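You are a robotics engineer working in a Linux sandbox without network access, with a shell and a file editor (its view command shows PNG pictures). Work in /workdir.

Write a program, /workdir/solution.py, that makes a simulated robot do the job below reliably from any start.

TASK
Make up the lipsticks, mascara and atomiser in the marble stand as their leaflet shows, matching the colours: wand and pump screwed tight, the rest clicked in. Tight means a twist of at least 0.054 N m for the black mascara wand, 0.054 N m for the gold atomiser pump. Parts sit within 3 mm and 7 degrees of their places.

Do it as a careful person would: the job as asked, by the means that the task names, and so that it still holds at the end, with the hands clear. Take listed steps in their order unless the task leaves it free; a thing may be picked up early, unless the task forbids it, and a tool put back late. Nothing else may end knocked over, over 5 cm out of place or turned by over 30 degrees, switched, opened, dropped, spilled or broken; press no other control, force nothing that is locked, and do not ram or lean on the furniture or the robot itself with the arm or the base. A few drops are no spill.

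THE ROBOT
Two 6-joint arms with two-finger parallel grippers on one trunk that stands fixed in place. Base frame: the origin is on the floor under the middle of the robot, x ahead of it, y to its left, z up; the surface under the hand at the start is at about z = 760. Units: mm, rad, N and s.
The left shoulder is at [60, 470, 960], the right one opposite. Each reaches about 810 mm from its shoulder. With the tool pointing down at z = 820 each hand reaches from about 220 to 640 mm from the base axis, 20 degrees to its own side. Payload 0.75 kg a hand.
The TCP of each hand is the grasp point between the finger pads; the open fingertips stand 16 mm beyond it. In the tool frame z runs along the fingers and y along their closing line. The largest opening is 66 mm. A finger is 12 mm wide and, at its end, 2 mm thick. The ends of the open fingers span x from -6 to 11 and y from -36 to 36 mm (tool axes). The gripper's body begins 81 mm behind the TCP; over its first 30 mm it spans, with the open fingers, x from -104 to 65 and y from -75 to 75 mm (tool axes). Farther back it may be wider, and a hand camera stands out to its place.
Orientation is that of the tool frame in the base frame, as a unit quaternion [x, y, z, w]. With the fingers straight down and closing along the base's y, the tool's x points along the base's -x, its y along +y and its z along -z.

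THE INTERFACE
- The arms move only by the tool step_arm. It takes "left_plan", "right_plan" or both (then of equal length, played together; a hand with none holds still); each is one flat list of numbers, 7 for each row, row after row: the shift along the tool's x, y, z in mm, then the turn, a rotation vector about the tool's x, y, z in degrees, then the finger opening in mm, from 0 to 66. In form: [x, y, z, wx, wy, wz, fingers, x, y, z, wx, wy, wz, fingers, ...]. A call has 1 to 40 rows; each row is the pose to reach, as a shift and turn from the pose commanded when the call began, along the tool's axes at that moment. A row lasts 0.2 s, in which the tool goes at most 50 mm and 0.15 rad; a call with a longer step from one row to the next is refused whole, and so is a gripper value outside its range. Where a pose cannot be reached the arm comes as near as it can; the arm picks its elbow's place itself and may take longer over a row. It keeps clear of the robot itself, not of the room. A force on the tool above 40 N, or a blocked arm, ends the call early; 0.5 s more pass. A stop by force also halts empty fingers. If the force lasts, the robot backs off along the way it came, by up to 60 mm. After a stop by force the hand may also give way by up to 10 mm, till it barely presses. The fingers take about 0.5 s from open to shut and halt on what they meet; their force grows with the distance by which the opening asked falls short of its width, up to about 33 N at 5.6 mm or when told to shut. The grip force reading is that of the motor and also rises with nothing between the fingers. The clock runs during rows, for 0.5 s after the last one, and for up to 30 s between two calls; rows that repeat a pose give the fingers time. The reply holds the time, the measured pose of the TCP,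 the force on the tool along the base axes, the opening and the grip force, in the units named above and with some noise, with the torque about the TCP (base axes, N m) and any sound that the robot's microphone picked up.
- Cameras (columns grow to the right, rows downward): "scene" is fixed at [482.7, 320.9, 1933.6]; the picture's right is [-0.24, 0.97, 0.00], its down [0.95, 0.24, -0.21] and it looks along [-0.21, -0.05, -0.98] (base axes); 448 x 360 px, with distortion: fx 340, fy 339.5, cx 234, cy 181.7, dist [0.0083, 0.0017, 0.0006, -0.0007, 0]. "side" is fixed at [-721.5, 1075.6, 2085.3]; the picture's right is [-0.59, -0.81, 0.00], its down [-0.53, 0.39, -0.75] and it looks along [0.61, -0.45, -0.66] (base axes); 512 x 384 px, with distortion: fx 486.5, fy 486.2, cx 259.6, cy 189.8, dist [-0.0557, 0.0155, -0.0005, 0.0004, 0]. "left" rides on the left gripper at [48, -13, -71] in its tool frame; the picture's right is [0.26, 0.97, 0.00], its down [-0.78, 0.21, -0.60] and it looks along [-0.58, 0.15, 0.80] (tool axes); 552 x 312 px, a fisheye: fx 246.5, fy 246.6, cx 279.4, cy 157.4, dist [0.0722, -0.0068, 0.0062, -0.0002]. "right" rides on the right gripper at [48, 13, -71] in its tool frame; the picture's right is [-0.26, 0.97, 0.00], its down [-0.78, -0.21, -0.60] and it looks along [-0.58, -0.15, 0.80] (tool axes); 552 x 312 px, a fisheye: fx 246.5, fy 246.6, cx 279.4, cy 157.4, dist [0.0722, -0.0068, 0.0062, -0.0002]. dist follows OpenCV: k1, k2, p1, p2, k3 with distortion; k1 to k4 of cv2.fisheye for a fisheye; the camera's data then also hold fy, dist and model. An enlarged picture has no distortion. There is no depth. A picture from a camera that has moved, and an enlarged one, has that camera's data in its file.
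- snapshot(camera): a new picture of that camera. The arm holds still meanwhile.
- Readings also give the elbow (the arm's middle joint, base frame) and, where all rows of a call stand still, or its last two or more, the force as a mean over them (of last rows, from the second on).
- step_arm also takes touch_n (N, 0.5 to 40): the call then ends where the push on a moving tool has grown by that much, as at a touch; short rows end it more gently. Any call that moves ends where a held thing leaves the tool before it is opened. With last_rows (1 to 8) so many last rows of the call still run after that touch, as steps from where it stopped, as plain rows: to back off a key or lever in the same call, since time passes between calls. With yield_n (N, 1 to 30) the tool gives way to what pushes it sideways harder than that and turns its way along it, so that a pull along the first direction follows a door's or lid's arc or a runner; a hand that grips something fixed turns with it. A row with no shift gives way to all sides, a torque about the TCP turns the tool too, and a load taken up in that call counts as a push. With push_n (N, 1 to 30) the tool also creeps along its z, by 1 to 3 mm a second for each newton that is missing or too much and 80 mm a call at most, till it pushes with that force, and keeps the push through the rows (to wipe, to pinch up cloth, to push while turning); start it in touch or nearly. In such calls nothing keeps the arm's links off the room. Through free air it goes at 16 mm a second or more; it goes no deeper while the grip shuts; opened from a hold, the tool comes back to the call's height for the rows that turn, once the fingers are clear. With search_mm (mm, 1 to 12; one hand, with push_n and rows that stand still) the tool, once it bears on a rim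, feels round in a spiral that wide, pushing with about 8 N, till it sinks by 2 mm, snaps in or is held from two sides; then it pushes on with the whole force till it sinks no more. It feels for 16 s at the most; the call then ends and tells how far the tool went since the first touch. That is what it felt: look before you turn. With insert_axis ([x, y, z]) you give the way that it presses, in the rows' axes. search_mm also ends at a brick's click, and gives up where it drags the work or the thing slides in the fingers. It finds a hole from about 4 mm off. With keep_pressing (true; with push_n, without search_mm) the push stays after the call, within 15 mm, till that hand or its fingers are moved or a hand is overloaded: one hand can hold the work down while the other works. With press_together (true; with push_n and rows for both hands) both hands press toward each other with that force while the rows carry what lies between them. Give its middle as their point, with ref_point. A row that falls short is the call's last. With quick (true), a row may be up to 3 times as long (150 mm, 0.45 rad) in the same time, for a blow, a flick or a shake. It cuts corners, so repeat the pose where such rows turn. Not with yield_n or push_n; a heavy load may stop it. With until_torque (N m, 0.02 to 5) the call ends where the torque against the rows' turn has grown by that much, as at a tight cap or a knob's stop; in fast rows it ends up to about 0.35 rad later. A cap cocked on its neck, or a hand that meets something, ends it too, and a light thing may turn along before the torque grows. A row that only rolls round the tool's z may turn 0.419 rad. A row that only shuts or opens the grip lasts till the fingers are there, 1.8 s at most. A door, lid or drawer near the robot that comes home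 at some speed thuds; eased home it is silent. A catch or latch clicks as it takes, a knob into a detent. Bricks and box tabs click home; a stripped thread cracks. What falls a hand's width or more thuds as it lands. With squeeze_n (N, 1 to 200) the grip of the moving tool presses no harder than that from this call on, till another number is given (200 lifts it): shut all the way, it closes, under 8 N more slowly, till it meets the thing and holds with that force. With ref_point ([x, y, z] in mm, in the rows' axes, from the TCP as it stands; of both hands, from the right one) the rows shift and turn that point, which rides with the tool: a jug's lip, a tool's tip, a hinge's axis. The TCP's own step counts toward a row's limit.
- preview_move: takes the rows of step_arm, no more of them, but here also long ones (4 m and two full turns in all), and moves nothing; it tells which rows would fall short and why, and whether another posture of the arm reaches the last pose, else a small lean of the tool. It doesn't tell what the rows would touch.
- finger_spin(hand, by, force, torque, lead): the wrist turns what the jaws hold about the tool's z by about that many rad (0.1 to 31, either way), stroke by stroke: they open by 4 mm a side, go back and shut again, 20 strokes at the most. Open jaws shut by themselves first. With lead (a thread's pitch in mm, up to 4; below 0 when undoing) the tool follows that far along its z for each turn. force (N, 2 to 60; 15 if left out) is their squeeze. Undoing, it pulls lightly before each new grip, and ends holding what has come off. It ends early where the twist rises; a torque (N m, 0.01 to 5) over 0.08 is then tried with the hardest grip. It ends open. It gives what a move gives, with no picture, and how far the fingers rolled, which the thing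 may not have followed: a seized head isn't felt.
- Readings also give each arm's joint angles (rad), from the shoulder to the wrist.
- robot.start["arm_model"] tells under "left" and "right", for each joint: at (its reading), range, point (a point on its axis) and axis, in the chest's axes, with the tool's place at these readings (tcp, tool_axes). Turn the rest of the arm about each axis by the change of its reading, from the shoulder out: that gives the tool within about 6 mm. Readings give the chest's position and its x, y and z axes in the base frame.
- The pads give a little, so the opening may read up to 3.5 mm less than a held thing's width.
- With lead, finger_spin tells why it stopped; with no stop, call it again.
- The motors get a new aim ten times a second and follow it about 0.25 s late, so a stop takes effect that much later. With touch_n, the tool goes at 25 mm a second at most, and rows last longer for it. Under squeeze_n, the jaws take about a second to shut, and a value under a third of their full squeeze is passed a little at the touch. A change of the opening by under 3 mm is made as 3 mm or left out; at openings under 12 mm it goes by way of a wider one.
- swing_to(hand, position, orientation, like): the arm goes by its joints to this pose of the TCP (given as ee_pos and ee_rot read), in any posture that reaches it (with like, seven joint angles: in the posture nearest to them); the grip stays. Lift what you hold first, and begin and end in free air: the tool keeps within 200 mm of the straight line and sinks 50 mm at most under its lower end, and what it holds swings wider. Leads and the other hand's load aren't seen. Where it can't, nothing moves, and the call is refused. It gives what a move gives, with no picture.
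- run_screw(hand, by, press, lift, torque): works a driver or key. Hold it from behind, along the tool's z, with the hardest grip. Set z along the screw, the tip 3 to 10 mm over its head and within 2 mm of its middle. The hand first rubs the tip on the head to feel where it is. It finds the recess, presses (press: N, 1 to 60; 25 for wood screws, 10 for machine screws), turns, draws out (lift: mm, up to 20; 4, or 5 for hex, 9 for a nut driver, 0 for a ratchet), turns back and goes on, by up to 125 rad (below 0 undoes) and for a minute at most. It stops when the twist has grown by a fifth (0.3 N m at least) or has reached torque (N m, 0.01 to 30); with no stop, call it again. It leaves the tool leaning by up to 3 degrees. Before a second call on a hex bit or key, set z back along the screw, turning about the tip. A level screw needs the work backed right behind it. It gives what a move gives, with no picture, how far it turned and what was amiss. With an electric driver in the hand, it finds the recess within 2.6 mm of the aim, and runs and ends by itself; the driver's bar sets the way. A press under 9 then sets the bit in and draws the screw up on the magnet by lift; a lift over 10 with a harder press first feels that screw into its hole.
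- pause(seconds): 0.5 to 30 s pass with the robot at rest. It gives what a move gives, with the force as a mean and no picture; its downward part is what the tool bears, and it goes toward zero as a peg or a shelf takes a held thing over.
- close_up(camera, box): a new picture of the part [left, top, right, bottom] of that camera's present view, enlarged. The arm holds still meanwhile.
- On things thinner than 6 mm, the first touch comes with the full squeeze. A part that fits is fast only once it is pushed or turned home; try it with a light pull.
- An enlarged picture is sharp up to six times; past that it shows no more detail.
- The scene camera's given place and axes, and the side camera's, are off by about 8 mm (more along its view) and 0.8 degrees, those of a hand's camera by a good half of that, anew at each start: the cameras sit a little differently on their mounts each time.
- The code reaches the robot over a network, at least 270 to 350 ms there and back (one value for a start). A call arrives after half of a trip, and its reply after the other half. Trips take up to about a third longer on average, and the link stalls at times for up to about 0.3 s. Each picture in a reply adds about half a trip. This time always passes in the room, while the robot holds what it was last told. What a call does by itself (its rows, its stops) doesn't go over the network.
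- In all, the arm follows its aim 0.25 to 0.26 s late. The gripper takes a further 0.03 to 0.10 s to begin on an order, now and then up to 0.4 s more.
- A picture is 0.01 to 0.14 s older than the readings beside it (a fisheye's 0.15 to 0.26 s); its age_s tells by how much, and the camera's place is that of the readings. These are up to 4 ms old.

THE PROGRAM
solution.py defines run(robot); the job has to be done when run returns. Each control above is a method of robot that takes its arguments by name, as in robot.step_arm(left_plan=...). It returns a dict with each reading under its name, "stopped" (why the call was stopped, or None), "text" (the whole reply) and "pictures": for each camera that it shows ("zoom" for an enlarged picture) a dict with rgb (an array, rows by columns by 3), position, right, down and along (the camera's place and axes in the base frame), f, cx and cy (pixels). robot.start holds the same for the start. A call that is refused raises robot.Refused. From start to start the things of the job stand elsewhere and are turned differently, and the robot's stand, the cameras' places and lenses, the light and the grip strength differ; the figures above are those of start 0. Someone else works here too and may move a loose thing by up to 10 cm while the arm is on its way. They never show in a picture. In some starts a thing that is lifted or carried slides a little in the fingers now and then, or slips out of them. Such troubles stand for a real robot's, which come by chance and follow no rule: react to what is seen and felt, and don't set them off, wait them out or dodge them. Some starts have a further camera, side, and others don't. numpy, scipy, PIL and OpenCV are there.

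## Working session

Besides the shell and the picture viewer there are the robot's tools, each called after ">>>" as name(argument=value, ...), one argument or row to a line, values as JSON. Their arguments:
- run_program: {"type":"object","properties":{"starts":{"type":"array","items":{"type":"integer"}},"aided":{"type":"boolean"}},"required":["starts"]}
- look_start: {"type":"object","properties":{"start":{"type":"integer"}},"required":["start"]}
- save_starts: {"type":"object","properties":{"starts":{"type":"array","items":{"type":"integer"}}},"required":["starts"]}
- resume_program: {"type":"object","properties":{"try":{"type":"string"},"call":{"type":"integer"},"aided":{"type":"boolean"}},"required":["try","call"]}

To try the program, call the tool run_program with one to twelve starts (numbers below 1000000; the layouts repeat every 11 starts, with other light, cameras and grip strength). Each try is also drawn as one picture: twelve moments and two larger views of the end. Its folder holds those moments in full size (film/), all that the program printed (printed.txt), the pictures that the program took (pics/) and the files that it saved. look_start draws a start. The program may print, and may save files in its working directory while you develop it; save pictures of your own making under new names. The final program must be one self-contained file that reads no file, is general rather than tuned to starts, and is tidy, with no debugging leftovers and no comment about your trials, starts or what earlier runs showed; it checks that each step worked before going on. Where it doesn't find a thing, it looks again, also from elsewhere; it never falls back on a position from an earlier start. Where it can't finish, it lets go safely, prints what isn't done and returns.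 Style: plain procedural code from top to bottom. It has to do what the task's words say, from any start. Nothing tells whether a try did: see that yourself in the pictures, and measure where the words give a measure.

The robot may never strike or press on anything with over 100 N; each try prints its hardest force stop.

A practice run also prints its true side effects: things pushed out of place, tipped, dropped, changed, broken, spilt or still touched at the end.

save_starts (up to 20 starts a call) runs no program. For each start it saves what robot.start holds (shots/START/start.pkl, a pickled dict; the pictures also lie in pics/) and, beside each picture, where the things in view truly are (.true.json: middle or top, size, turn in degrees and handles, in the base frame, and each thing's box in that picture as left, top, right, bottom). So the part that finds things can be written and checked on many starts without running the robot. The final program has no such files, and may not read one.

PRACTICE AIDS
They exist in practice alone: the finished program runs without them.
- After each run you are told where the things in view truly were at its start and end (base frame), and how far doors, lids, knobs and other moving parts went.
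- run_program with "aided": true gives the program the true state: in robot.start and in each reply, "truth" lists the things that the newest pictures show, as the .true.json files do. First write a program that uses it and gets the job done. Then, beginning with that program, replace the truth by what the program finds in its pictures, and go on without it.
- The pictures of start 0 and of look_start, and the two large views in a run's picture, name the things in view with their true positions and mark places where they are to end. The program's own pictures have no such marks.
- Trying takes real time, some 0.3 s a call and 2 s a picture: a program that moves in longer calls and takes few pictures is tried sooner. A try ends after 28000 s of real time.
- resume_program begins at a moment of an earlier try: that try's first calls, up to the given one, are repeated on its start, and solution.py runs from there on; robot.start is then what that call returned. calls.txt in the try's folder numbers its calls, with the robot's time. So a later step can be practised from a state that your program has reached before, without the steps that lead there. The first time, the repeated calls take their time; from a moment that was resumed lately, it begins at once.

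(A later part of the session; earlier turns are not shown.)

View /tmp/m.png

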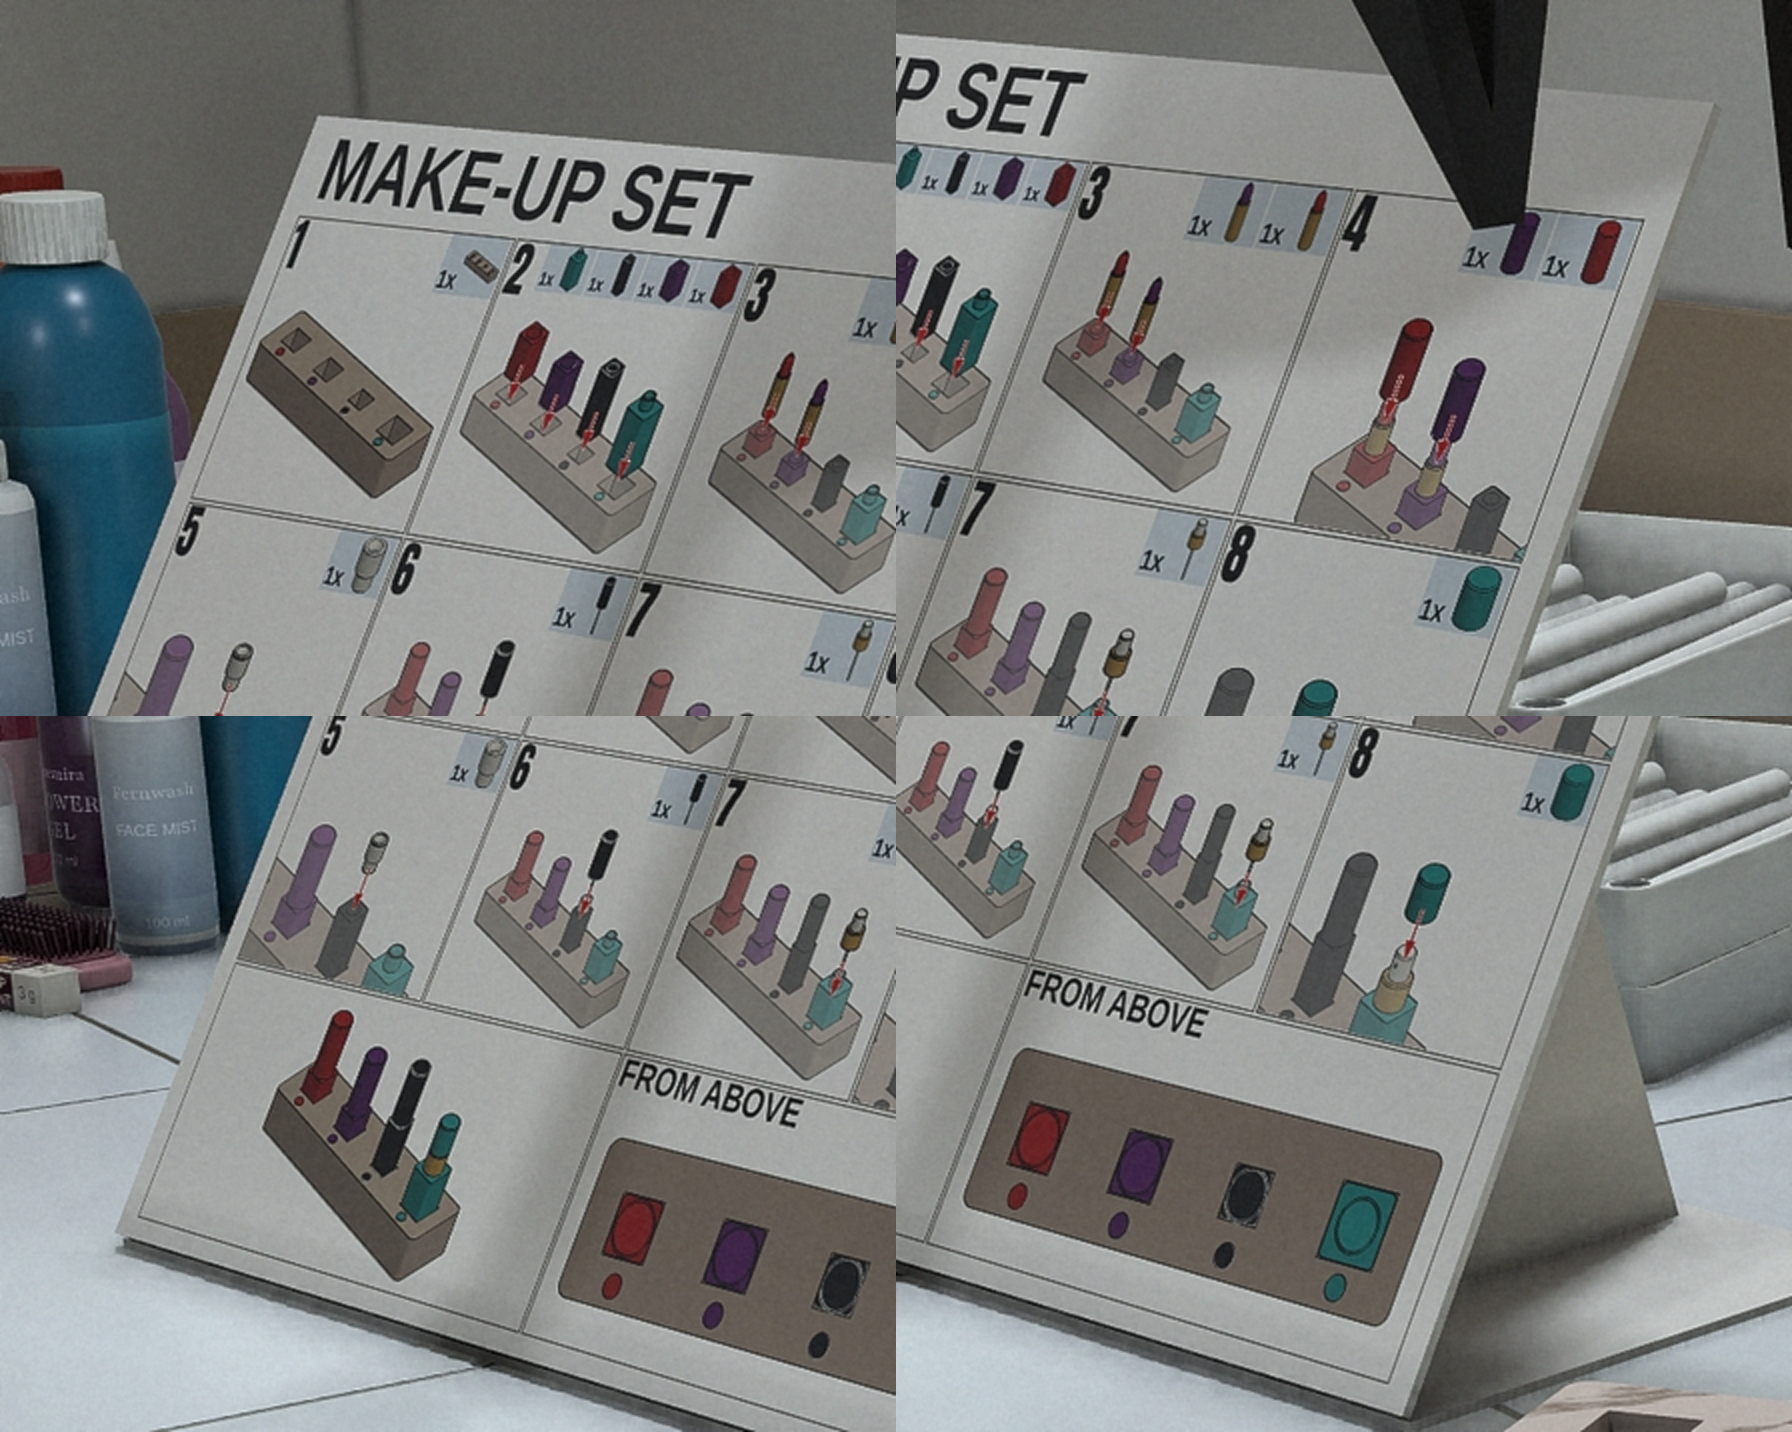

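View /tmp/m2.png

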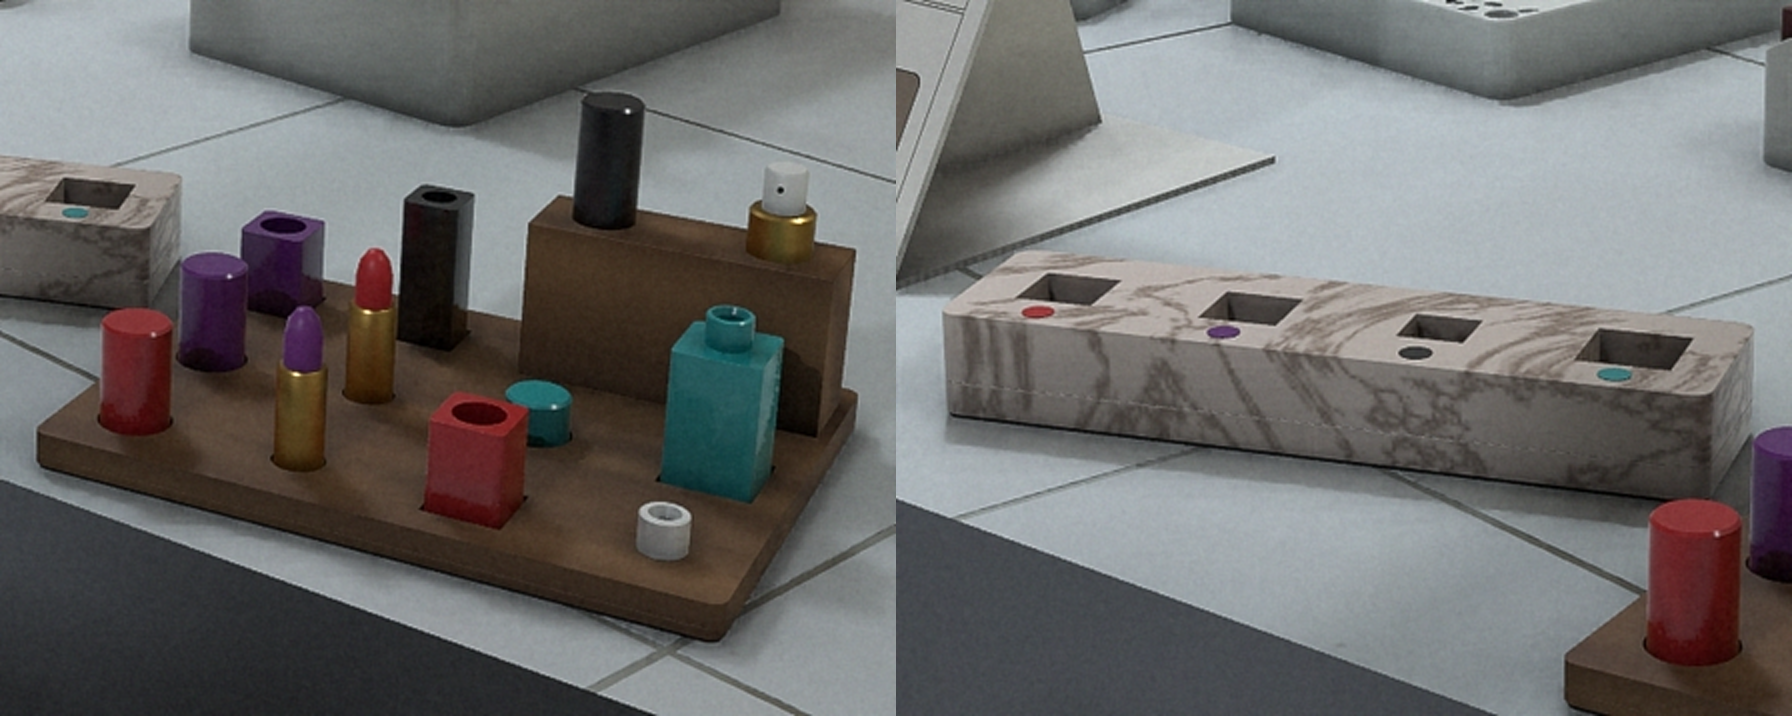

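>>> look_start(
  start=5,
)

```text
clock: 0.0
left_ee_pos: [333.3, 118.7, 1033.0]
left_ee_rot: [0.001, 1.0, 0.009, -0.007]
left_ft_force: [-0.7, 1.1, -0.4]
left_ft_torque: [0.0, 0.02, 0.0]
left_finger_gap: 66.0
left_gripper_force: 0.1
left_joint angles: [0.909, 0.314, 0.0, 1.237, 0.0, 1.613, 0.906]
left_elbow: [151.9, 351.7, 1226.9]
right_ee_pos: [381.6, -167.0, 979.3]
right_ee_rot: [-0.003, 1.0, -0.008, -0.008]
right_ft_force: [-0.6, 0.1, 0.8]
right_ft_torque: [0.0, 0.0, 0.02]
right_finger_gap: 66.0
right_gripper_force: 0.0
right_joint angles: [0.756, 0.316, 0.0, 1.414, 0.0, 1.435, 0.749]
right_elbow: [168.9, -366.9, 1227.0]
chest position: [0.1, 0.2, 960.1]
chest axes: [[1.0, -0.0002, 0.0], [0.0002, 1.0, 0.0], [0.0, 0.0, 1.0]]
pictures: runs/003_start5/pics/000_scene.png, runs/003_start5/pics/000_right.png, runs/003_start5/pics/000_left.png, runs/003_start5/pics/000_side.png
```

```bash
cd /workdir; cat > solution.py <<'EOF'
import numpy as np, cv2, time, pickle, os, sys
from scipy.spatial.transform import Rotation as Rot
def pose(r,h):
    T=np.eye(4); T[:3,:3]=Rot.from_quat(r[h+'_ee_rot']).as_matrix(); T[:3,3]=r[h+'_ee_pos']; return T
def mk(p,yaw=0,tilt=0):
    T=np.eye(4); T[:3,:3]=Rot.from_euler('z',yaw,degrees=True).as_matrix()@Rot.from_euler('y',-tilt,degrees=True).as_matrix()@np.diag([-1.,1,-1]); T[:3,3]=p; return T
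def run(robot):
    print(os.getcwd(), os.listdir('.'), sys.argv)
    cmd={h:pose(robot.start,h) for h in ('left','right')}
    log=[]
    def mv(h,T,g,step=25,hold=0,**k):
        D=np.linalg.inv(cmd[h])@T
        rv=Rot.from_matrix(D[:3,:3]).as_rotvec()
        n=int(max(1,np.ceil(np.linalg.norm(D[:3,3])/step),np.ceil(np.linalg.norm(rv)/0.12)))
        rows=[]
        for i in list(range(1,n+1))+[n]*hold:
            rows+= list(D[:3,3]*i/n)+list(np.degrees(rv)*i/n)+[g]
        t=time.time()
        r=robot.step_arm(**{h+'_plan':[float(x) for x in rows]},**k)
        cmd[h]=T
        M=pose(r,h)
        print(h,np.round(T[:3,3],1),'err',np.round(M[:3,3]-T[:3,3],1),np.round(np.degrees(Rot.from_matrix(M[:3,:3]@T[:3,:3].T).as_rotvec()),2),r[h+'_ft_force'],r['clock'],r['stopped'],list(r['pictures']),'real %.1f'%(time.time()-t))
        return r
    def snap(h,n):
        t=time.time()
        r=robot.snapshot(camera=h); log.append((n,r)); print('snap real',time.time()-t); return r
    r=mv('left',mk([440,180,930]),66); print(r['text']); print(r.keys())
    snap('left','a')
    mv('left',mk([440,180,930]),66)
    for i in range(6): mv('left',mk([441+i,180,930]),66)
    for i in range(8): mv('left',mk([445-i,180,930]),66)
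    for i in range(6): mv('left',mk([438,181+i,930]),66)
    for i in range(8): mv('left',mk([438,185-i,930]),66)
    for i in range(6): mv('left',mk([438,178,929-i]),66)
    for i in range(8): mv('left',mk([438,178,925+i]),66)
    mv('left',mk([430,170,850],22),66); snap('left','b')
    mv('left',mk([430,170,850],22),24); snap('left','c')
    mv('left',mk([430,170,850],22),0); snap('left','d')
    mv('right',mk([370,-100,940],8),66); snap('right','e')
    mv('right',mk([354,-137,850],8),40); snap('right','f')
    log.append(('g',robot.close_up(camera='right',box=[180,80,380,240])))
    log.append(('h',robot.close_up(camera='scene',box=[130,60,400,300])))
    pickle.dump(log,open('log.pkl','wb'))
EOF
```

```text
(no output)
```

>>> run_program(
  starts=[1],
  aided=true,
)

```text
start 1: the program ran to its end; ended at 63 s after 57 calls; force stops 0; side effects: none; picture: runs/004_start1/film.png
truly, at the start (base frame, mm): marble stand middle [422.0, 166.0, 777.0], turned -68.0 degrees; red lipstick case middle [354.0, -137.0, 784.0], turned -82.0 degrees; purple lipstick case middle [452.0, -6.0, 784.0], turned -82.0 degrees; black mascara barrel middle [460.0, -63.0, 795.0], turned -82.0 degrees; teal atomiser flask middle [419.0, -186.0, 796.0], turned -82.0 degrees; red lipstick refill middle [403.0, -71.0, 795.0], turned -82.0 degrees; purple lipstick refill middle [345.0, -79.0, 795.0], turned -82.0 degrees; red lipstick cover middle [337.0, -22.0, 786.0], turned -82.0 degrees; purple lipstick cover middle [395.0, -14.0, 786.0], turned -82.0 degrees; white mascara neck middle [362.0, -194.0, 775.0], turned -82.0 degrees; black mascara wand middle [468.0, -120.0, 825.0], turned -82.0 degrees; gold atomiser pump middle [477.0, -178.0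, 820.0], turned -82.0 degrees; teal atomiser cover middle [411.0, -129.0, 776.0], turned -82.0 degrees; refill block middle [409.0, -100.0, 794.0], turned -82.0 degrees
truly, at the end (base frame, mm): marble stand middle [422.0, 166.0, 777.0], turned -68.0 degrees; red lipstick case middle [354.0, -137.0, 784.0], turned -82.0 degrees; purple lipstick case middle [452.0, -6.0, 784.0], turned -82.0 degrees; black mascara barrel middle [460.0, -63.0, 795.0], turned -82.0 degrees; teal atomiser flask middle [419.0, -186.0, 796.0], turned -82.0 degrees; red lipstick refill middle [403.0, -71.0, 795.0], turned -82.0 degrees; purple lipstick refill middle [345.0, -79.0, 795.0], turned -82.0 degrees; red lipstick cover middle [337.0, -22.0, 786.0], turned -82.0 degrees; purple lipstick cover middle [395.0, -14.0, 786.0], turned -82.0 degrees; white mascara neck middle [362.0, -194.0, 775.0], turned -82.0 degrees; black mascara wand middle [468.0, -120.0, 825.0], turned -82.0 degrees; gold atomiser pump middle [477.0, -178.0, 820.0], turned -82.0 degrees; teal atomiser cover middle [411.0, -129.0, 776.0], turned -82.0 degrees; refill block middle [409.0, -100.0, 794.0], turned -82.0 degrees; eye pencil middle [719.0, 82.0, 835.0], turned -89.0 degrees; slim lipstick cap middle [736.0, 157.0, 828.0], turned 170.0 degrees
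30.7 None [] real 1.5
left [438. 181. 930.] err [-1.7  2.  -6. ] [0.   1.15 0.11] [-3.5, 2.8, -2.6] 31.8 None [] real 0.9
left [438. 180. 930.] err [-1.8  2.9 -5.8] [0.   1.15 0.11] [-4.0, 3.5, -2.4] 32.9 None [] real 0.9
left [438. 179. 930.] err [-1.3  3.6 -4.7] [-0.11  1.03  0.11] [-4.8, 4.3, -2.1] 34.0 None [] real 1.0
left [438. 178. 930.] err [-1.1  4.  -3.6] [-0.23  0.92  0.23] [-5.2, 4.8, -2.7] 35.0 None [] real 1.1
left [438. 178. 929.] err [-1.   3.8 -2.4] [-0.23  0.92  0.23] [-4.9, 4.6, -2.3] 36.1 None [] real 0.9
left [438. 178. 928.] err [-0.9  3.6 -1.2] [-0.23  0.92  0.23] [-2.8, 2.7, -0.8] 37.2 None [] real 0.9
left [438. 178. 927.] err [-0.4  2.8  0.1] [-0.46  0.69  0.23] [-2.4, 2.6, 0.1] 38.3 None [] real 0.9
left [438. 178. 926.] err [0.1 2.4 1.1] [-0.46  0.46  0.23] [-0.9, 1.7, 0.1] 39.4 None [] real 1.3
left [438. 178. 925.] err [0.5 2.1 1.9] [-0.57  0.34  0.23] [0.3, 1.1, 0.3] 40.4 None [] real 0.9
left [438. 178. 924.] err [0.8 1.8 2.8] [-0.69  0.34  0.23] [-2.0, 1.8, 1.3] 41.5 None [] real 1.1
left [438. 178. 925.] err [0.7 1.8 1.7] [-0.57  0.34  0.23] [-3.7, 3.4, 0.2] 42.5 None [] real 1.1
left [438. 178. 926.] err [0.  1.9 0. ] [-0.46  0.57  0.23] [-6.2, 6.2, -1.3] 43.6 None [] real 0.9
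left [438. 178. 927.] err [ 0.   1.8 -1. ] [-0.46  0.57  0.23] [-3.6, 3.2, -0.6] 44.6 None [] real 1.2
left [438. 178. 928.] err [-0.5  2.1 -1.9] [-0.34  0.8   0.23] [-5.2, 4.5, -1.6] 45.8 None [] real 1.2
left [438. 178. 929.] err [-0.7  2.2 -2.8] [-0.23  0.92  0.23] [-3.5, 3.7, -1.1] 46.9 None [] real 0.9
left [438. 178. 930.] err [-0.7  2.1 -3.6] [-0.23  0.92  0.23] [-3.0, 2.6, -1.2] 47.9 None [] real 0.9
left [438. 178. 931.] err [-1.1  2.3 -4.5] [-0.23  1.03  0.23] [-3.6, 2.7, -1.0] 49.0 None [] real 1.0
left [438. 178. 932.] err [-1.3  2.3 -5. ] [-0.11  1.15  0.11] [-5.0, 4.5, -2.6] 50.1 None [] real 1.0
left [430. 170. 850.] err [3.8 0.3 6. ] [-0.79 -0.15 -0.21] [1.3, -0.4, 2.1] 51.7 None [] real 1.7
snap real 1.005960464477539
left [430. 170. 850.] err [3.4 0.  5.4] [-0.81 -0.04  0.01] [0.5, 0.1, 3.0] 54.1 None [] real 2.0
snap real 1.0746755599975586
left [430. 170. 850.] err [3. 0. 5.] [-0.81 -0.04  0.01] [0.9, -0.5, 1.8] 55.9 None [] real 1.9
snap real 1.0319976806640625
right [ 370. -100.  940.] err [ 0.8 -4.2  0.6] [-0.36  0.2  -0.2 ] [-6.2, -6.3, -1.3] 58.5 None [] real 2.0
snap real 0.8406434059143066
right [ 354. -137.  850.] err [-2.1  1.7 -1.4] [-0.46 -0.03 -0.09] [4.3, 2.7, -0.8] 60.7 None [] real 1.5
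snap real 0.9843904972076416
```

```bash
cd /workdir/runs/004_start1; head -c 9000 printed.txt; ls . pics; python3 -c "
import cv2,numpy as np,glob
fs=sorted(glob.glob('pics/0[0-9][0-9]_*.png'))
fs=[f for f in fs if not f.startswith('pics/000')]
print(fs)
ims=[cv2.resize(cv2.imread(f),(828,468),interpolation=cv2.INTER_CUBIC) for f in fs]
cv2.imwrite('/tmp/m.png',np.vstack([np.hstack(ims[r*2:r*2+2]) for r in range(4)]))
"
```

```text
left [440. 180. 930.] err [-4.7 -0.6  0.5] [-0.23  0.8   0.23] [-6.9, 5.5, -1.4] 2.7 None [] real 3.0
clock: 2.7
left_ee_pos: [435.3, 179.4, 930.5]
left_ee_rot: [-0.002, 1.0, -0.002, -0.007]
left_ft_force: [-6.9, 5.5, -1.4]
left_ft_torque: [0.07, 0.04, 0.05]
left_finger_gap: 66.0
left_gripper_force: 0.1
left_joint angles: [0.654, 0.456, 0.0, 1.361, 0.012, 1.333, 0.654]
left_elbow: [207.1, 356.9, 1203.1]
right_ee_pos: [390.4, -213.7, 1016.0]
right_ee_rot: [-0.002, 1.0, -0.005, -0.005]
right_ft_force: [0.6, 0.6, 1.0]
right_ft_torque: [-0.01, 0.04, 0.0]
right_finger_gap: 66.0
right_gripper_force: 0.1
right_joint angles: [0.66, 0.215, 0.0, 1.438, -0.002, 1.504, 0.656]
right_elbow: [157.0, -394.9, 1240.0]
left joints allow a turn about the tool's z of: [3.665, -2.269]
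chest position: [0.1, -0.1, 960.0]
chest axes: [[1.0, 0.0, 0.0], [0.0, 1.0, 0.0], [0.0, 0.0, 1.0]]
dict_keys(['stopped', 'text', 'clock', 'left_ee_pos', 'left_ee_rot', 'left_ft_force', 'left_ft_torque', 'left_finger_gap', 'left_gripper_force', 'left_joint angles', 'left_elbow', 'right_ee_pos', 'right_ee_rot', 'right_ft_force', 'right_ft_torque', 'right_finger_gap', 'right_gripper_force', 'right_joint angles', 'right_elbow', "left joints allow a turn about the tool's z of", 'chest position', 'chest axes', 'truth', 'pictures'])
snap real 1.2464721202850342
left [440. 180. 930.] err [-4.2 -1.   0.6] [-0.34  0.69  0.23] [-7.0, 4.8, -1.4] 4.5 None [] real 1.2
left [441. 180. 930.] err [-4.4 -1.8  0.6] [-0.34  0.57  0.11] [-6.6, 5.6, -1.9] 5.6 None [] real 1.0
left [442. 180. 930.] err [-5.1 -1.8 -0.2] [-0.23  0.69  0.  ] [-7.3, 4.4, -0.2] 6.7 None [] real 1.0
left [443. 180. 930.] err [-4.5 -2.4 -0.5] [-0.23  0.57  0.  ] [-8.1, 5.2, -1.3] 7.8 None [] real 1.2
left [444. 180. 930.] err [-4.6 -2.4 -0.5] [-0.46  0.57  0.  ] [-7.2, 5.6, -0.6] 8.9 None [] real 0.9
left [445. 180. 930.] err [-3.8 -1.1  0.2] [-0.34  0.57  0.11] [-8.1, 5.8, -0.5] 9.9 None [] real 0.8
left [446. 180. 930.] err [-4.4 -1.3 -0.2] [-0.34  0.57  0.11] [-7.8, 4.3, -1.5] 11.0 None [] real 0.8
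left [445. 180. 930.] err [-3.4 -1.2 -0.1] [-0.34  0.69  0.11] [-6.6, 3.9, -1.3] 12.2 None [] real 1.4
left [444. 180. 930.] err [-2.3 -1.5 -0.3] [-0.34  0.69  0.11] [-5.4, 2.5, -0.5] 13.3 None [] real 0.8
left [443. 180. 930.] err [-0.9 -1.8 -0.3] [-0.34  0.57  0.11] [0.2, -0.9, 0.6] 14.3 None [] real 0.8
left [442. 180. 930.] err [ 0.2 -1.7 -0.1] [-0.46  0.46  0.11] [2.5, -2.7, 1.0] 15.4 None [] real 0.9
left [441. 180. 930.] err [ 1.  -1.4 -1.5] [-0.46  0.46  0.11] [5.9, -3.9, 1.4] 16.5 None [] real 0.8
left [440. 180. 930.] err [ 1.2 -0.9 -3. ] [-0.34  0.57  0.11] [6.3, -3.4, 1.4] 17.6 None [] real 1.3
left [439. 180. 930.] err [ 0.8  0.2 -4.7] [-0.23  0.92  0.11] [7.1, -5.8, 0.4] 18.7 None [] real 0.9
left [438. 180. 930.] err [ 1.5  0.4 -5. ] [-0.23  0.92  0.11] [8.7, -5.1, -0.1] 19.8 None [] real 0.8
left [438. 181. 930.] err [ 1.3 -0.5 -5. ] [-0.23  0.92  0.11] [6.7, -4.9, -0.2] 20.9 None [] real 0.9
left [438. 182. 930.] err [ 0.6 -0.8 -6.9] [0.   1.15 0.11] [7.9, -6.4, -0.1] 21.9 None [] real 0.8
left [438. 183. 930.] err [ 0.5 -1.7 -7.2] [-0.11  1.15  0.11] [7.8, -5.7, 0.4] 23.1 None [] real 1.1
left [438. 184. 930.] err [ 0.1 -2.4 -6.9] [-0.11  1.15  0.11] [8.4, -7.7, 0.4] 24.2 None [] real 1.4
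left [438. 185. 930.] err [-1.6 -2.5 -7.4] [0.   1.15 0.11] [7.8, -5.6, -0.6] 25.3 None [] real 1.5
left [438. 186. 930.] err [-1.5 -3.3 -6.7] [-0.11  1.15  0.11] [8.8, -6.7, 0.1] 26.3 None [] real 0.9
left [438. 185. 930.] err [-1.6 -2.2 -6.7] [-0.11  1.15  0.11] [6.2, -5.0, 0.1] 27.4 None [] real 1.1
left [438. 184. 930.] err [-1.6 -1.1 -6.5] [-0.11  1.15  0.11] [3.3, -3.4, -1.6] 28.4 None [] real 1.2
left [438. 183. 930.] err [-1.7  0.1 -6.4] [0.   1.15 0.11] [0.3, 0.1, -2.4] 29.6 None [] real 1.2
left [438. 182. 930.] err [-1.7  1.1 -6.2] [0.   1.15 0.11] [2.2, -1.8, -1.2] 30.7 None [] real 1.5
left [438. 181. 930.] err [-1.7  2.  -6. ] [0.   1.15 0.11] [-3.5, 2.8, -2.6] 31.8 None [] real 0.9
left [438. 180. 930.] err [-1.8  2.9 -5.8] [0.   1.15 0.11] [-4.0, 3.5, -2.4] 32.9 None [] real 0.9
left [438. 179. 930.] err [-1.3  3.6 -4.7] [-0.11  1.03  0.11] [-4.8, 4.3, -2.1] 34.0 None [] real 1.0
left [438. 178. 930.] err [-1.1  4.  -3.6] [-0.23  0.92  0.23] [-5.2, 4.8, -2.7] 35.0 None [] real 1.1
left [438. 178. 929.] err [-1.   3.8 -2.4] [-0.23  0.92  0.23] [-4.9, 4.6, -2.3] 36.1 None [] real 0.9
left [438. 178. 928.] err [-0.9  3.6 -1.2] [-0.23  0.92  0.23] [-2.8, 2.7, -0.8] 37.2 None [] real 0.9
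left [438. 178. 927.] err [-0.4  2.8  0.1] [-0.46  0.69  0.23] [-2.4, 2.6, 0.1] 38.3 None [] real 0.9
left [438. 178. 926.] err [0.1 2.4 1.1] [-0.46  0.46  0.23] [-0.9, 1.7, 0.1] 39.4 None [] real 1.3
left [438. 178. 925.] err [0.5 2.1 1.9] [-0.57  0.34  0.23] [0.3, 1.1, 0.3] 40.4 None [] real 0.9
left [438. 178. 924.] err [0.8 1.8 2.8] [-0.69  0.34  0.23] [-2.0, 1.8, 1.3] 41.5 None [] real 1.1
left [438. 178. 925.] err [0.7 1.8 1.7] [-0.57  0.34  0.23] [-3.7, 3.4, 0.2] 42.5 None [] real 1.1
left [438. 178. 926.] err [0.  1.9 0. ] [-0.46  0.57  0.23] [-6.2, 6.2, -1.3] 43.6 None [] real 0.9
left [438. 178. 927.] err [ 0.   1.8 -1. ] [-0.46  0.57  0.23] [-3.6, 3.2, -0.6] 44.6 None [] real 1.2
left [438. 178. 928.] err [-0.5  2.1 -1.9] [-0.34  0.8   0.23] [-5.2, 4.5, -1.6] 45.8 None [] real 1.2
left [438. 178. 929.] err [-0.7  2.2 -2.8] [-0.23  0.92  0.23] [-3.5, 3.7, -1.1] 46.9 None [] real 0.9
left [438. 178. 930.] err [-0.7  2.1 -3.6] [-0.23  0.92  0.23] [-3.0, 2.6, -1.2] 47.9 None [] real 0.9
left [438. 178. 931.] err [-1.1  2.3 -4.5] [-0.23  1.03  0.23] [-3.6, 2.7, -1.0] 49.0 None [] real 1.0
left [438. 178. 932.] err [-1.3  2.3 -5. ] [-0.11  1.15  0.11] [-5.0, 4.5, -2.6] 50.1 None [] real 1.0
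left [430. 170. 850.] err [3.8 0.3 6. ] [-0.79 -0.15 -0.21] [1.3, -0.4, 2.1] 51.7 None [] real 1.7
snap real 1.005960464477539
left [430. 170. 850.] err [3.4 0.  5.4] [-0.81 -0.04  0.01] [0.5, 0.1, 3.0] 54.1 None [] real 2.0
snap real 1.0746755599975586
left [430. 170. 850.] err [3. 0. 5.] [-0.81 -0.04  0.01] [0.9, -0.5, 1.8] 55.9 None [] real 1.9
snap real 1.0319976806640625
right [ 370. -100.  940.] err [ 0.8 -4.2  0.6] [-0.36  0.2  -0.2 ] [-6.2, -6.3, -1.3] 58.5 None [] real 2.0
snap real 0.8406434059143066
right [ 354. -137.  850.] err [-2.1  1.7 -1.4] [-0.46 -0.03 -0.09] [4.3, 2.7, -0.8] 60.7 None [] real 1.5
snap real 0.9843904972076416
.:
calls.txt
film
film.png
log.pkl
pics
printed.txt
solution.py

pics:
000_left.json
000_left.png
000_right.json
000_right.png
000_scene.json
000_scene.png
000_side.json
000_side.png
002_left.json
002_left.png
056_left.json
056_left.png
059_left.json
059_left.png
061_left.json
061_left.png
063_right.json
063_right.png
066_right.json
066_right.png
067_zoom.json
067_zoom.png
068_zoom.json
068_zoom.png
['pics/002_left.png', 'pics/056_left.png', 'pics/059_left.png', 'pics/061_left.png', 'pics/063_right.png', 'pics/066_right.png', 'pics/067_zoom.png', 'pics/068_zoom.png']
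```

View /tmp/m.png

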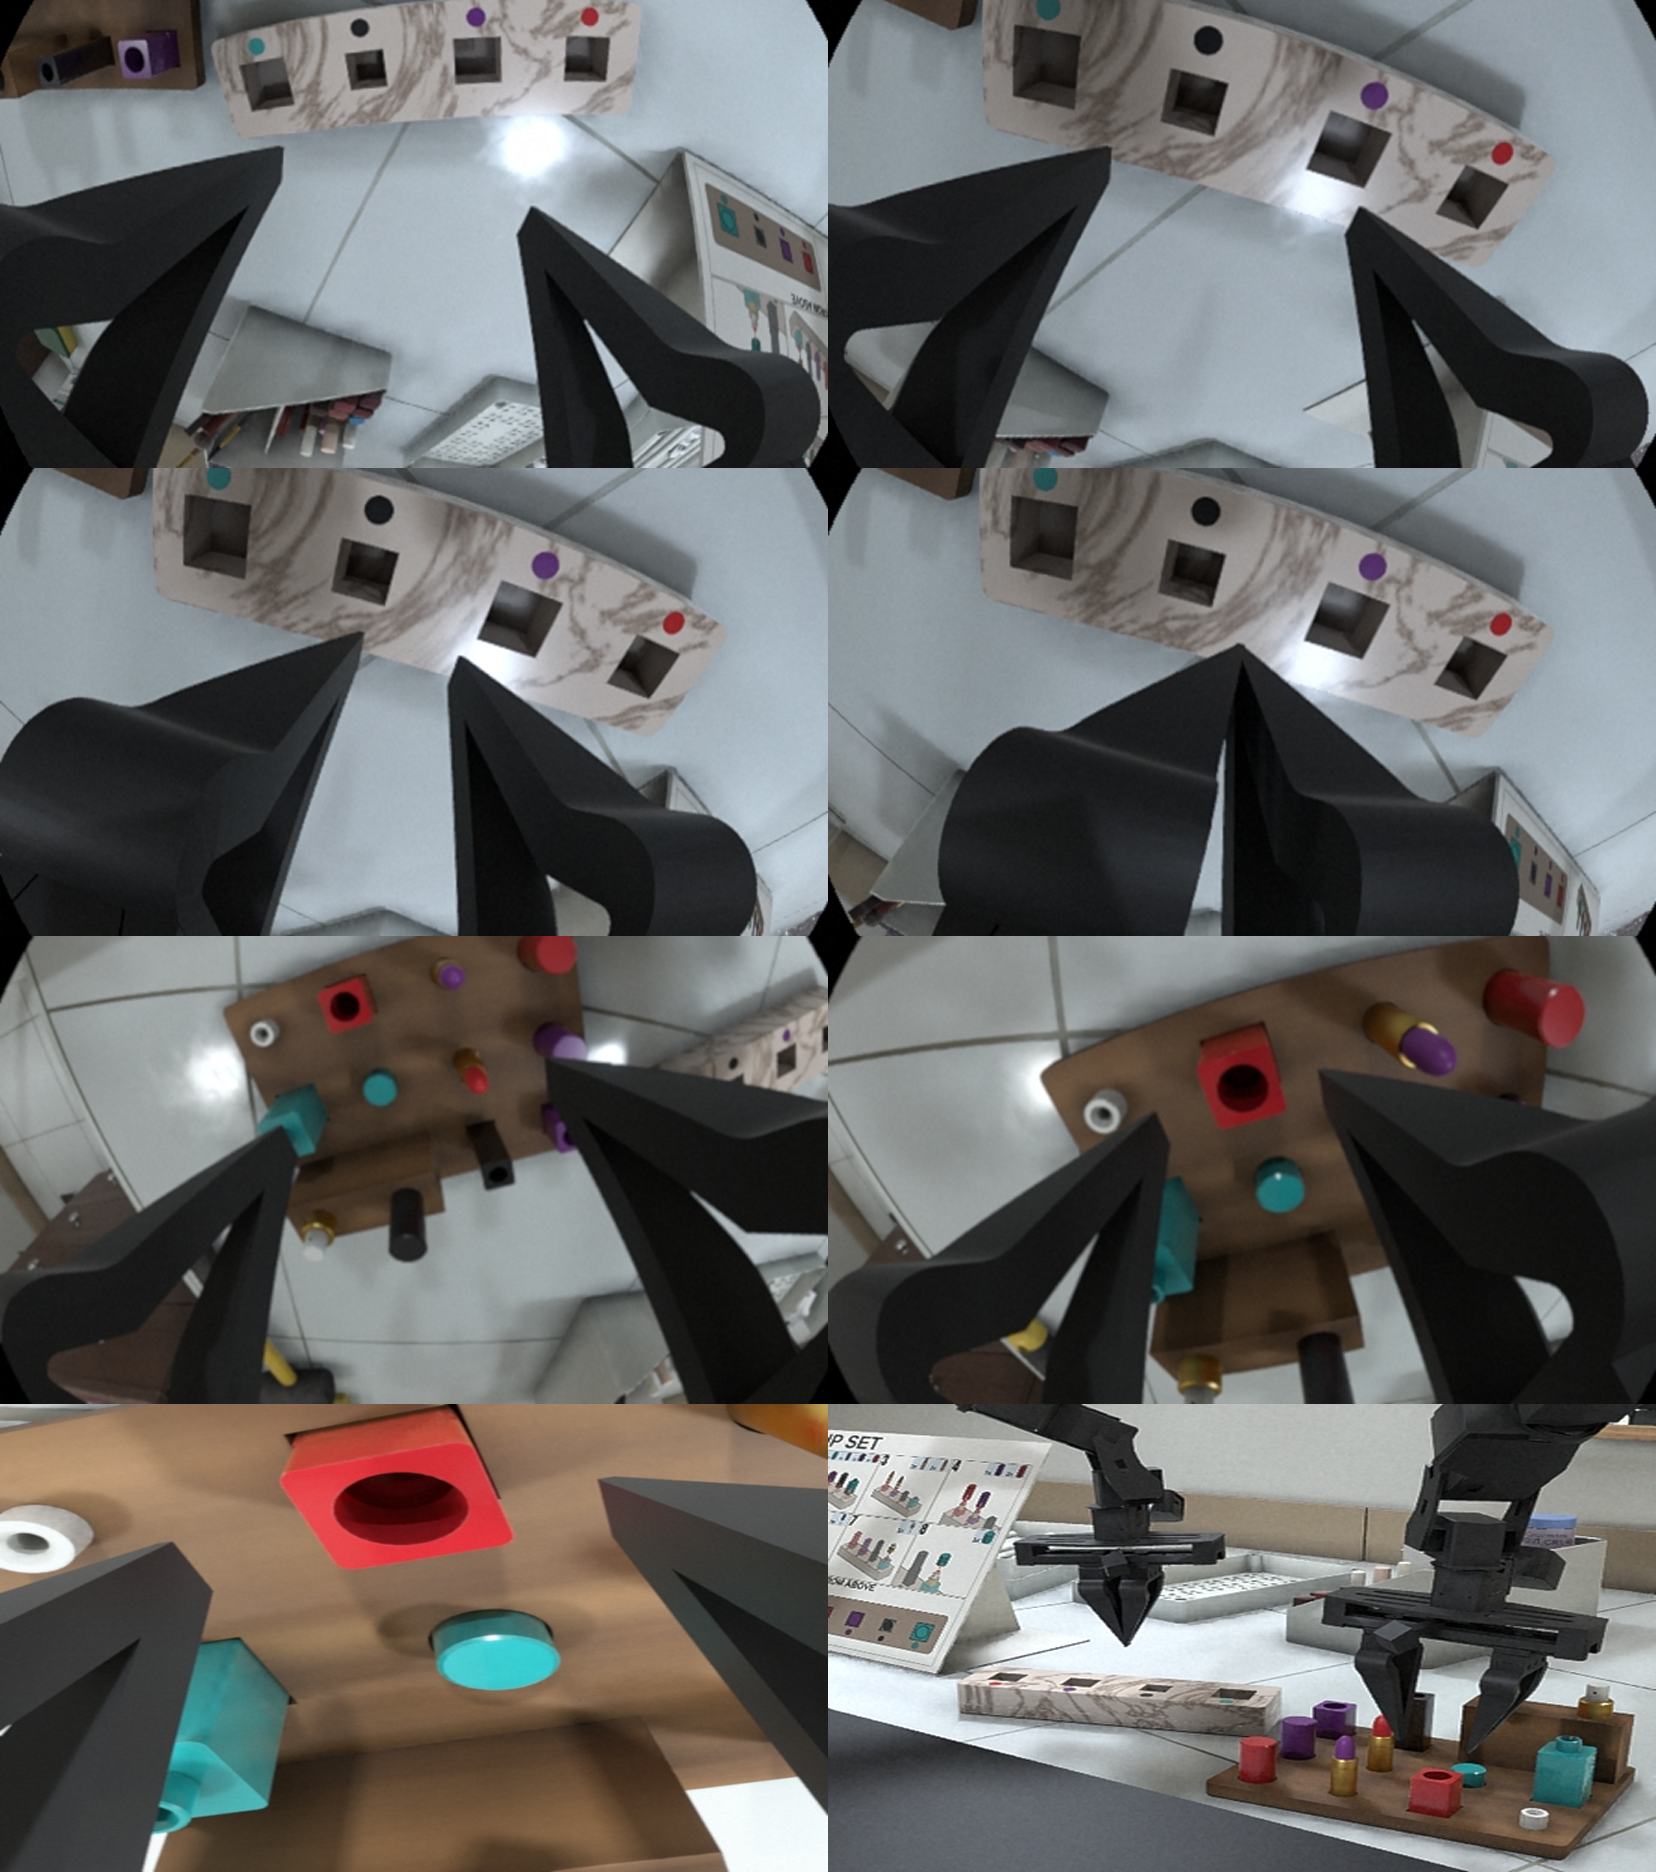

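View /workdir/runs/003_start5/pics/000_scene.png

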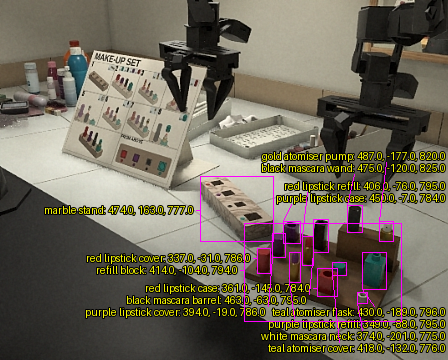

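```bash
mkdir -p /workdir/dev && cd /workdir/dev && cat > base.py <<'EOF'
import numpy as np, cv2, time, pickle, os, sys
from scipy.spatial.transform import Rotation as Rot
np.set_printoptions(suppress=True, linewidth=200, precision=3)
def rigid(p=(0,0,0), rv=(0,0,0)):
    T=np.eye(4); T[:3,:3]=cv2.Rodrigues(np.asarray(rv,float))[0]; T[:3,3]=p; return T
def inv(T):
    I=np.eye(4); I[:3,:3]=T[:3,:3].T; I[:3,3]=-T[:3,:3].T@T[:3,3]; return I
def rotvec(T): return Rot.from_matrix(T[:3,:3]).as_rotvec()
def apply(T,P): return np.asarray(P,float)@T[:3,:3].T+T[:3,3]
def pose(r,h):
    T=np.eye(4); T[:3,:3]=Rot.from_quat(r[h+'_ee_rot']).as_matrix(); T[:3,3]=r[h+'_ee_pos']; return T
def mk(p,yaw=0,tilt=0):
    T=np.eye(4); T[:3,:3]=Rot.from_euler('z',yaw,degrees=True).as_matrix()@Rot.from_euler('y',-tilt,degrees=True).as_matrix()@np.diag([-1.,1,-1]); T[:3,3]=p; return T
J6=[0,1,3,4,5,6]
def arm_of(start,h):
    m=start['arm_model'][h]
    C=np.eye(4); C[:3,:3]=np.array(start['chest axes']).T; C[:3,3]=start['chest position']
    T=np.eye(4); T[:3,:3]=Rot.from_matrix(np.array(m['tool_axes']).T).as_matrix(); T[:3,3]=m['tcp']
    ax=np.array(m['axis'])[J6]@C[:3,:3].T; ax/=np.linalg.norm(ax,axis=1)[:,None]
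    return dict(at=np.array(m['at'])[J6],pt=apply(C,np.array(m['point'])[J6]),ax=ax,T=C@T,range=np.array(m['range'])[J6])
def fk(a,q):
    G=np.eye(4); ax=np.zeros((6,3)); pt=np.zeros((6,3))
    for j in range(6):
        ax[j]=G[:3,:3]@a['ax'][j]; pt[j]=apply(G,a['pt'][j])
        E=rigid(rv=a['ax'][j]*(q[j]-a['at'][j])); E[:3,3]=a['pt'][j]-E[:3,:3]@a['pt'][j]
        G=G@E
    T=G@a['T']
    return T,np.vstack([np.cross(ax,T[:3,3]-pt).T,ax.T])
def diff(A,B): return np.r_[A[:3,3]-B[:3,3],Rot.from_matrix(A[:3,:3]@B[:3,:3].T).as_rotvec()]
def ik(a,T,q):
    q=np.array(q,float); W=np.array([1,1,1,200,200,200.])
    for i in range(40):
        F,J=fk(a,q); e=diff(T,F)*W; J=J*W[:,None]
        dq=np.linalg.solve(J.T@J+np.eye(6)*1.0,J.T@e); q+=dq*min(1,0.3/(np.abs(dq).max()+1e-12))
        if np.abs(dq).max()<1e-6: break
    return q
def cam_pose(p):
    T=np.eye(4); T[:3,:3]=Rot.from_matrix(np.array([p['right'],p['down'],p['along']]).T).as_matrix(); T[:3,3]=p['position']; return T
def project(p,X):
    X=np.asarray(X,float); x,y,z=X[...,0],X[...,1],X[...,2]
    if p.get('model')=='fisheye':
        r=np.hypot(x,y)+1e-9; t=np.arctan2(r,z); k=p['dist']; t2=t*t
        s=t*(1+t2*(k[0]+t2*(k[1]+t2*(k[2]+t2*k[3]))))/r; u,v=x*s,y*s
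    else:
        z=np.maximum(z,1e-3); u,v=x/z,y/z
        if 'dist' in p:
            k=p['dist']; r2=u*u+v*v; s=1+r2*(k[0]+r2*(k[1]+r2*k[4]))
            u,v=u*s+2*k[2]*u*v+k[3]*(r2+2*u*u),v*s+k[2]*(r2+2*v*v)+2*k[3]*u*v
    return np.stack([p['cx']+p['f']*u,p['cy']+p.get('fy',p['f'])*v],-1)
def rays(p,uv):
    uv=np.asarray(uv,float); u=(uv[...,0]-p['cx'])/p['f']; v=(uv[...,1]-p['cy'])/p.get('fy',p['f'])
    if p.get('model')=='fisheye':
        r=np.hypot(u,v)+1e-9; t=r.copy(); k=p['dist']
        for i in range(12):
            t2=t*t; t=r/(1+t2*(k[0]+t2*(k[1]+t2*(k[2]+t2*k[3]))))
        return np.stack([u/r*np.sin(t),v/r*np.sin(t),np.cos(t)],-1)
    d=np.stack([u,v,np.ones_like(u)],-1); return d/np.linalg.norm(d,axis=-1,keepdims=True)
EOF
cat > e1.py <<'EOF'
def run(robot):
    S=robot.start; log=[('start',S,None)]
    A={h:arm_of(S,h) for h in ('left','right')}
    cmd={}
    def swing(h,T):
        r=robot.swing_to(hand=h,position=T[:3,3].tolist(),orientation=Rot.from_matrix(T[:3,:3]).as_quat().tolist()); cmd[h]=T; log.append(('swing',r,(h,T))); return r
    def go(h,Ts,g=66,tag='go'):
        rows=[]
        for T in Ts:
            D=inv(cmd[h])@T; rows+=list(D[:3,3])+list(np.degrees(rotvec(D)))+[g]
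        r=robot.step_arm(**{h+'_plan':[float(x) for x in rows]}); cmd[h]=Ts[-1]; log.append((tag,r,(h,Ts[-1]))); return r
    h='left'
    print(robot.preview_move(left_plan=[0,0,0,0,0,0,66])['text'])
    print(robot.preview_move(left_plan=[-300,-300,100,0,0,0,66])['text'])
    r=swing(h,mk([440,170,900])); print(r['text'])
    q0=ik(A[h],cmd[h],A[h]['at'])
    for j in range(6):
        for d in [0.01,0.02,0.04,0.06,0.05,0.04,0.03,0.02,0,-0.03,0]:
            q=q0.copy(); q[j]+=d; go(h,[fk(A[h],q)[0]],tag=f'j{j}')
    for k in range(4):
        log.append(('pause',robot.pause(seconds=5),(h,cmd[h])))
    for rep in (1,2):
      for k in range(3):
        q=q0+np.random.uniform(-0.05,0.05,6); go(h,[fk(A[h],q)[0]],tag='away')
        n=20//rep
        Ts=[fk(A[h],q0+(-1)**i*(1-i/n)*np.array([.02,.02,.025,.04,.04,.04]))[0] for i in range(n+1) for _ in range(rep)]
        go(h,Ts,tag=f'dither{rep}')
    pickle.dump(log,open('log.pkl','wb'))
EOF
cat base.py e1.py > ../solution.py
```

```text
(no output)
```

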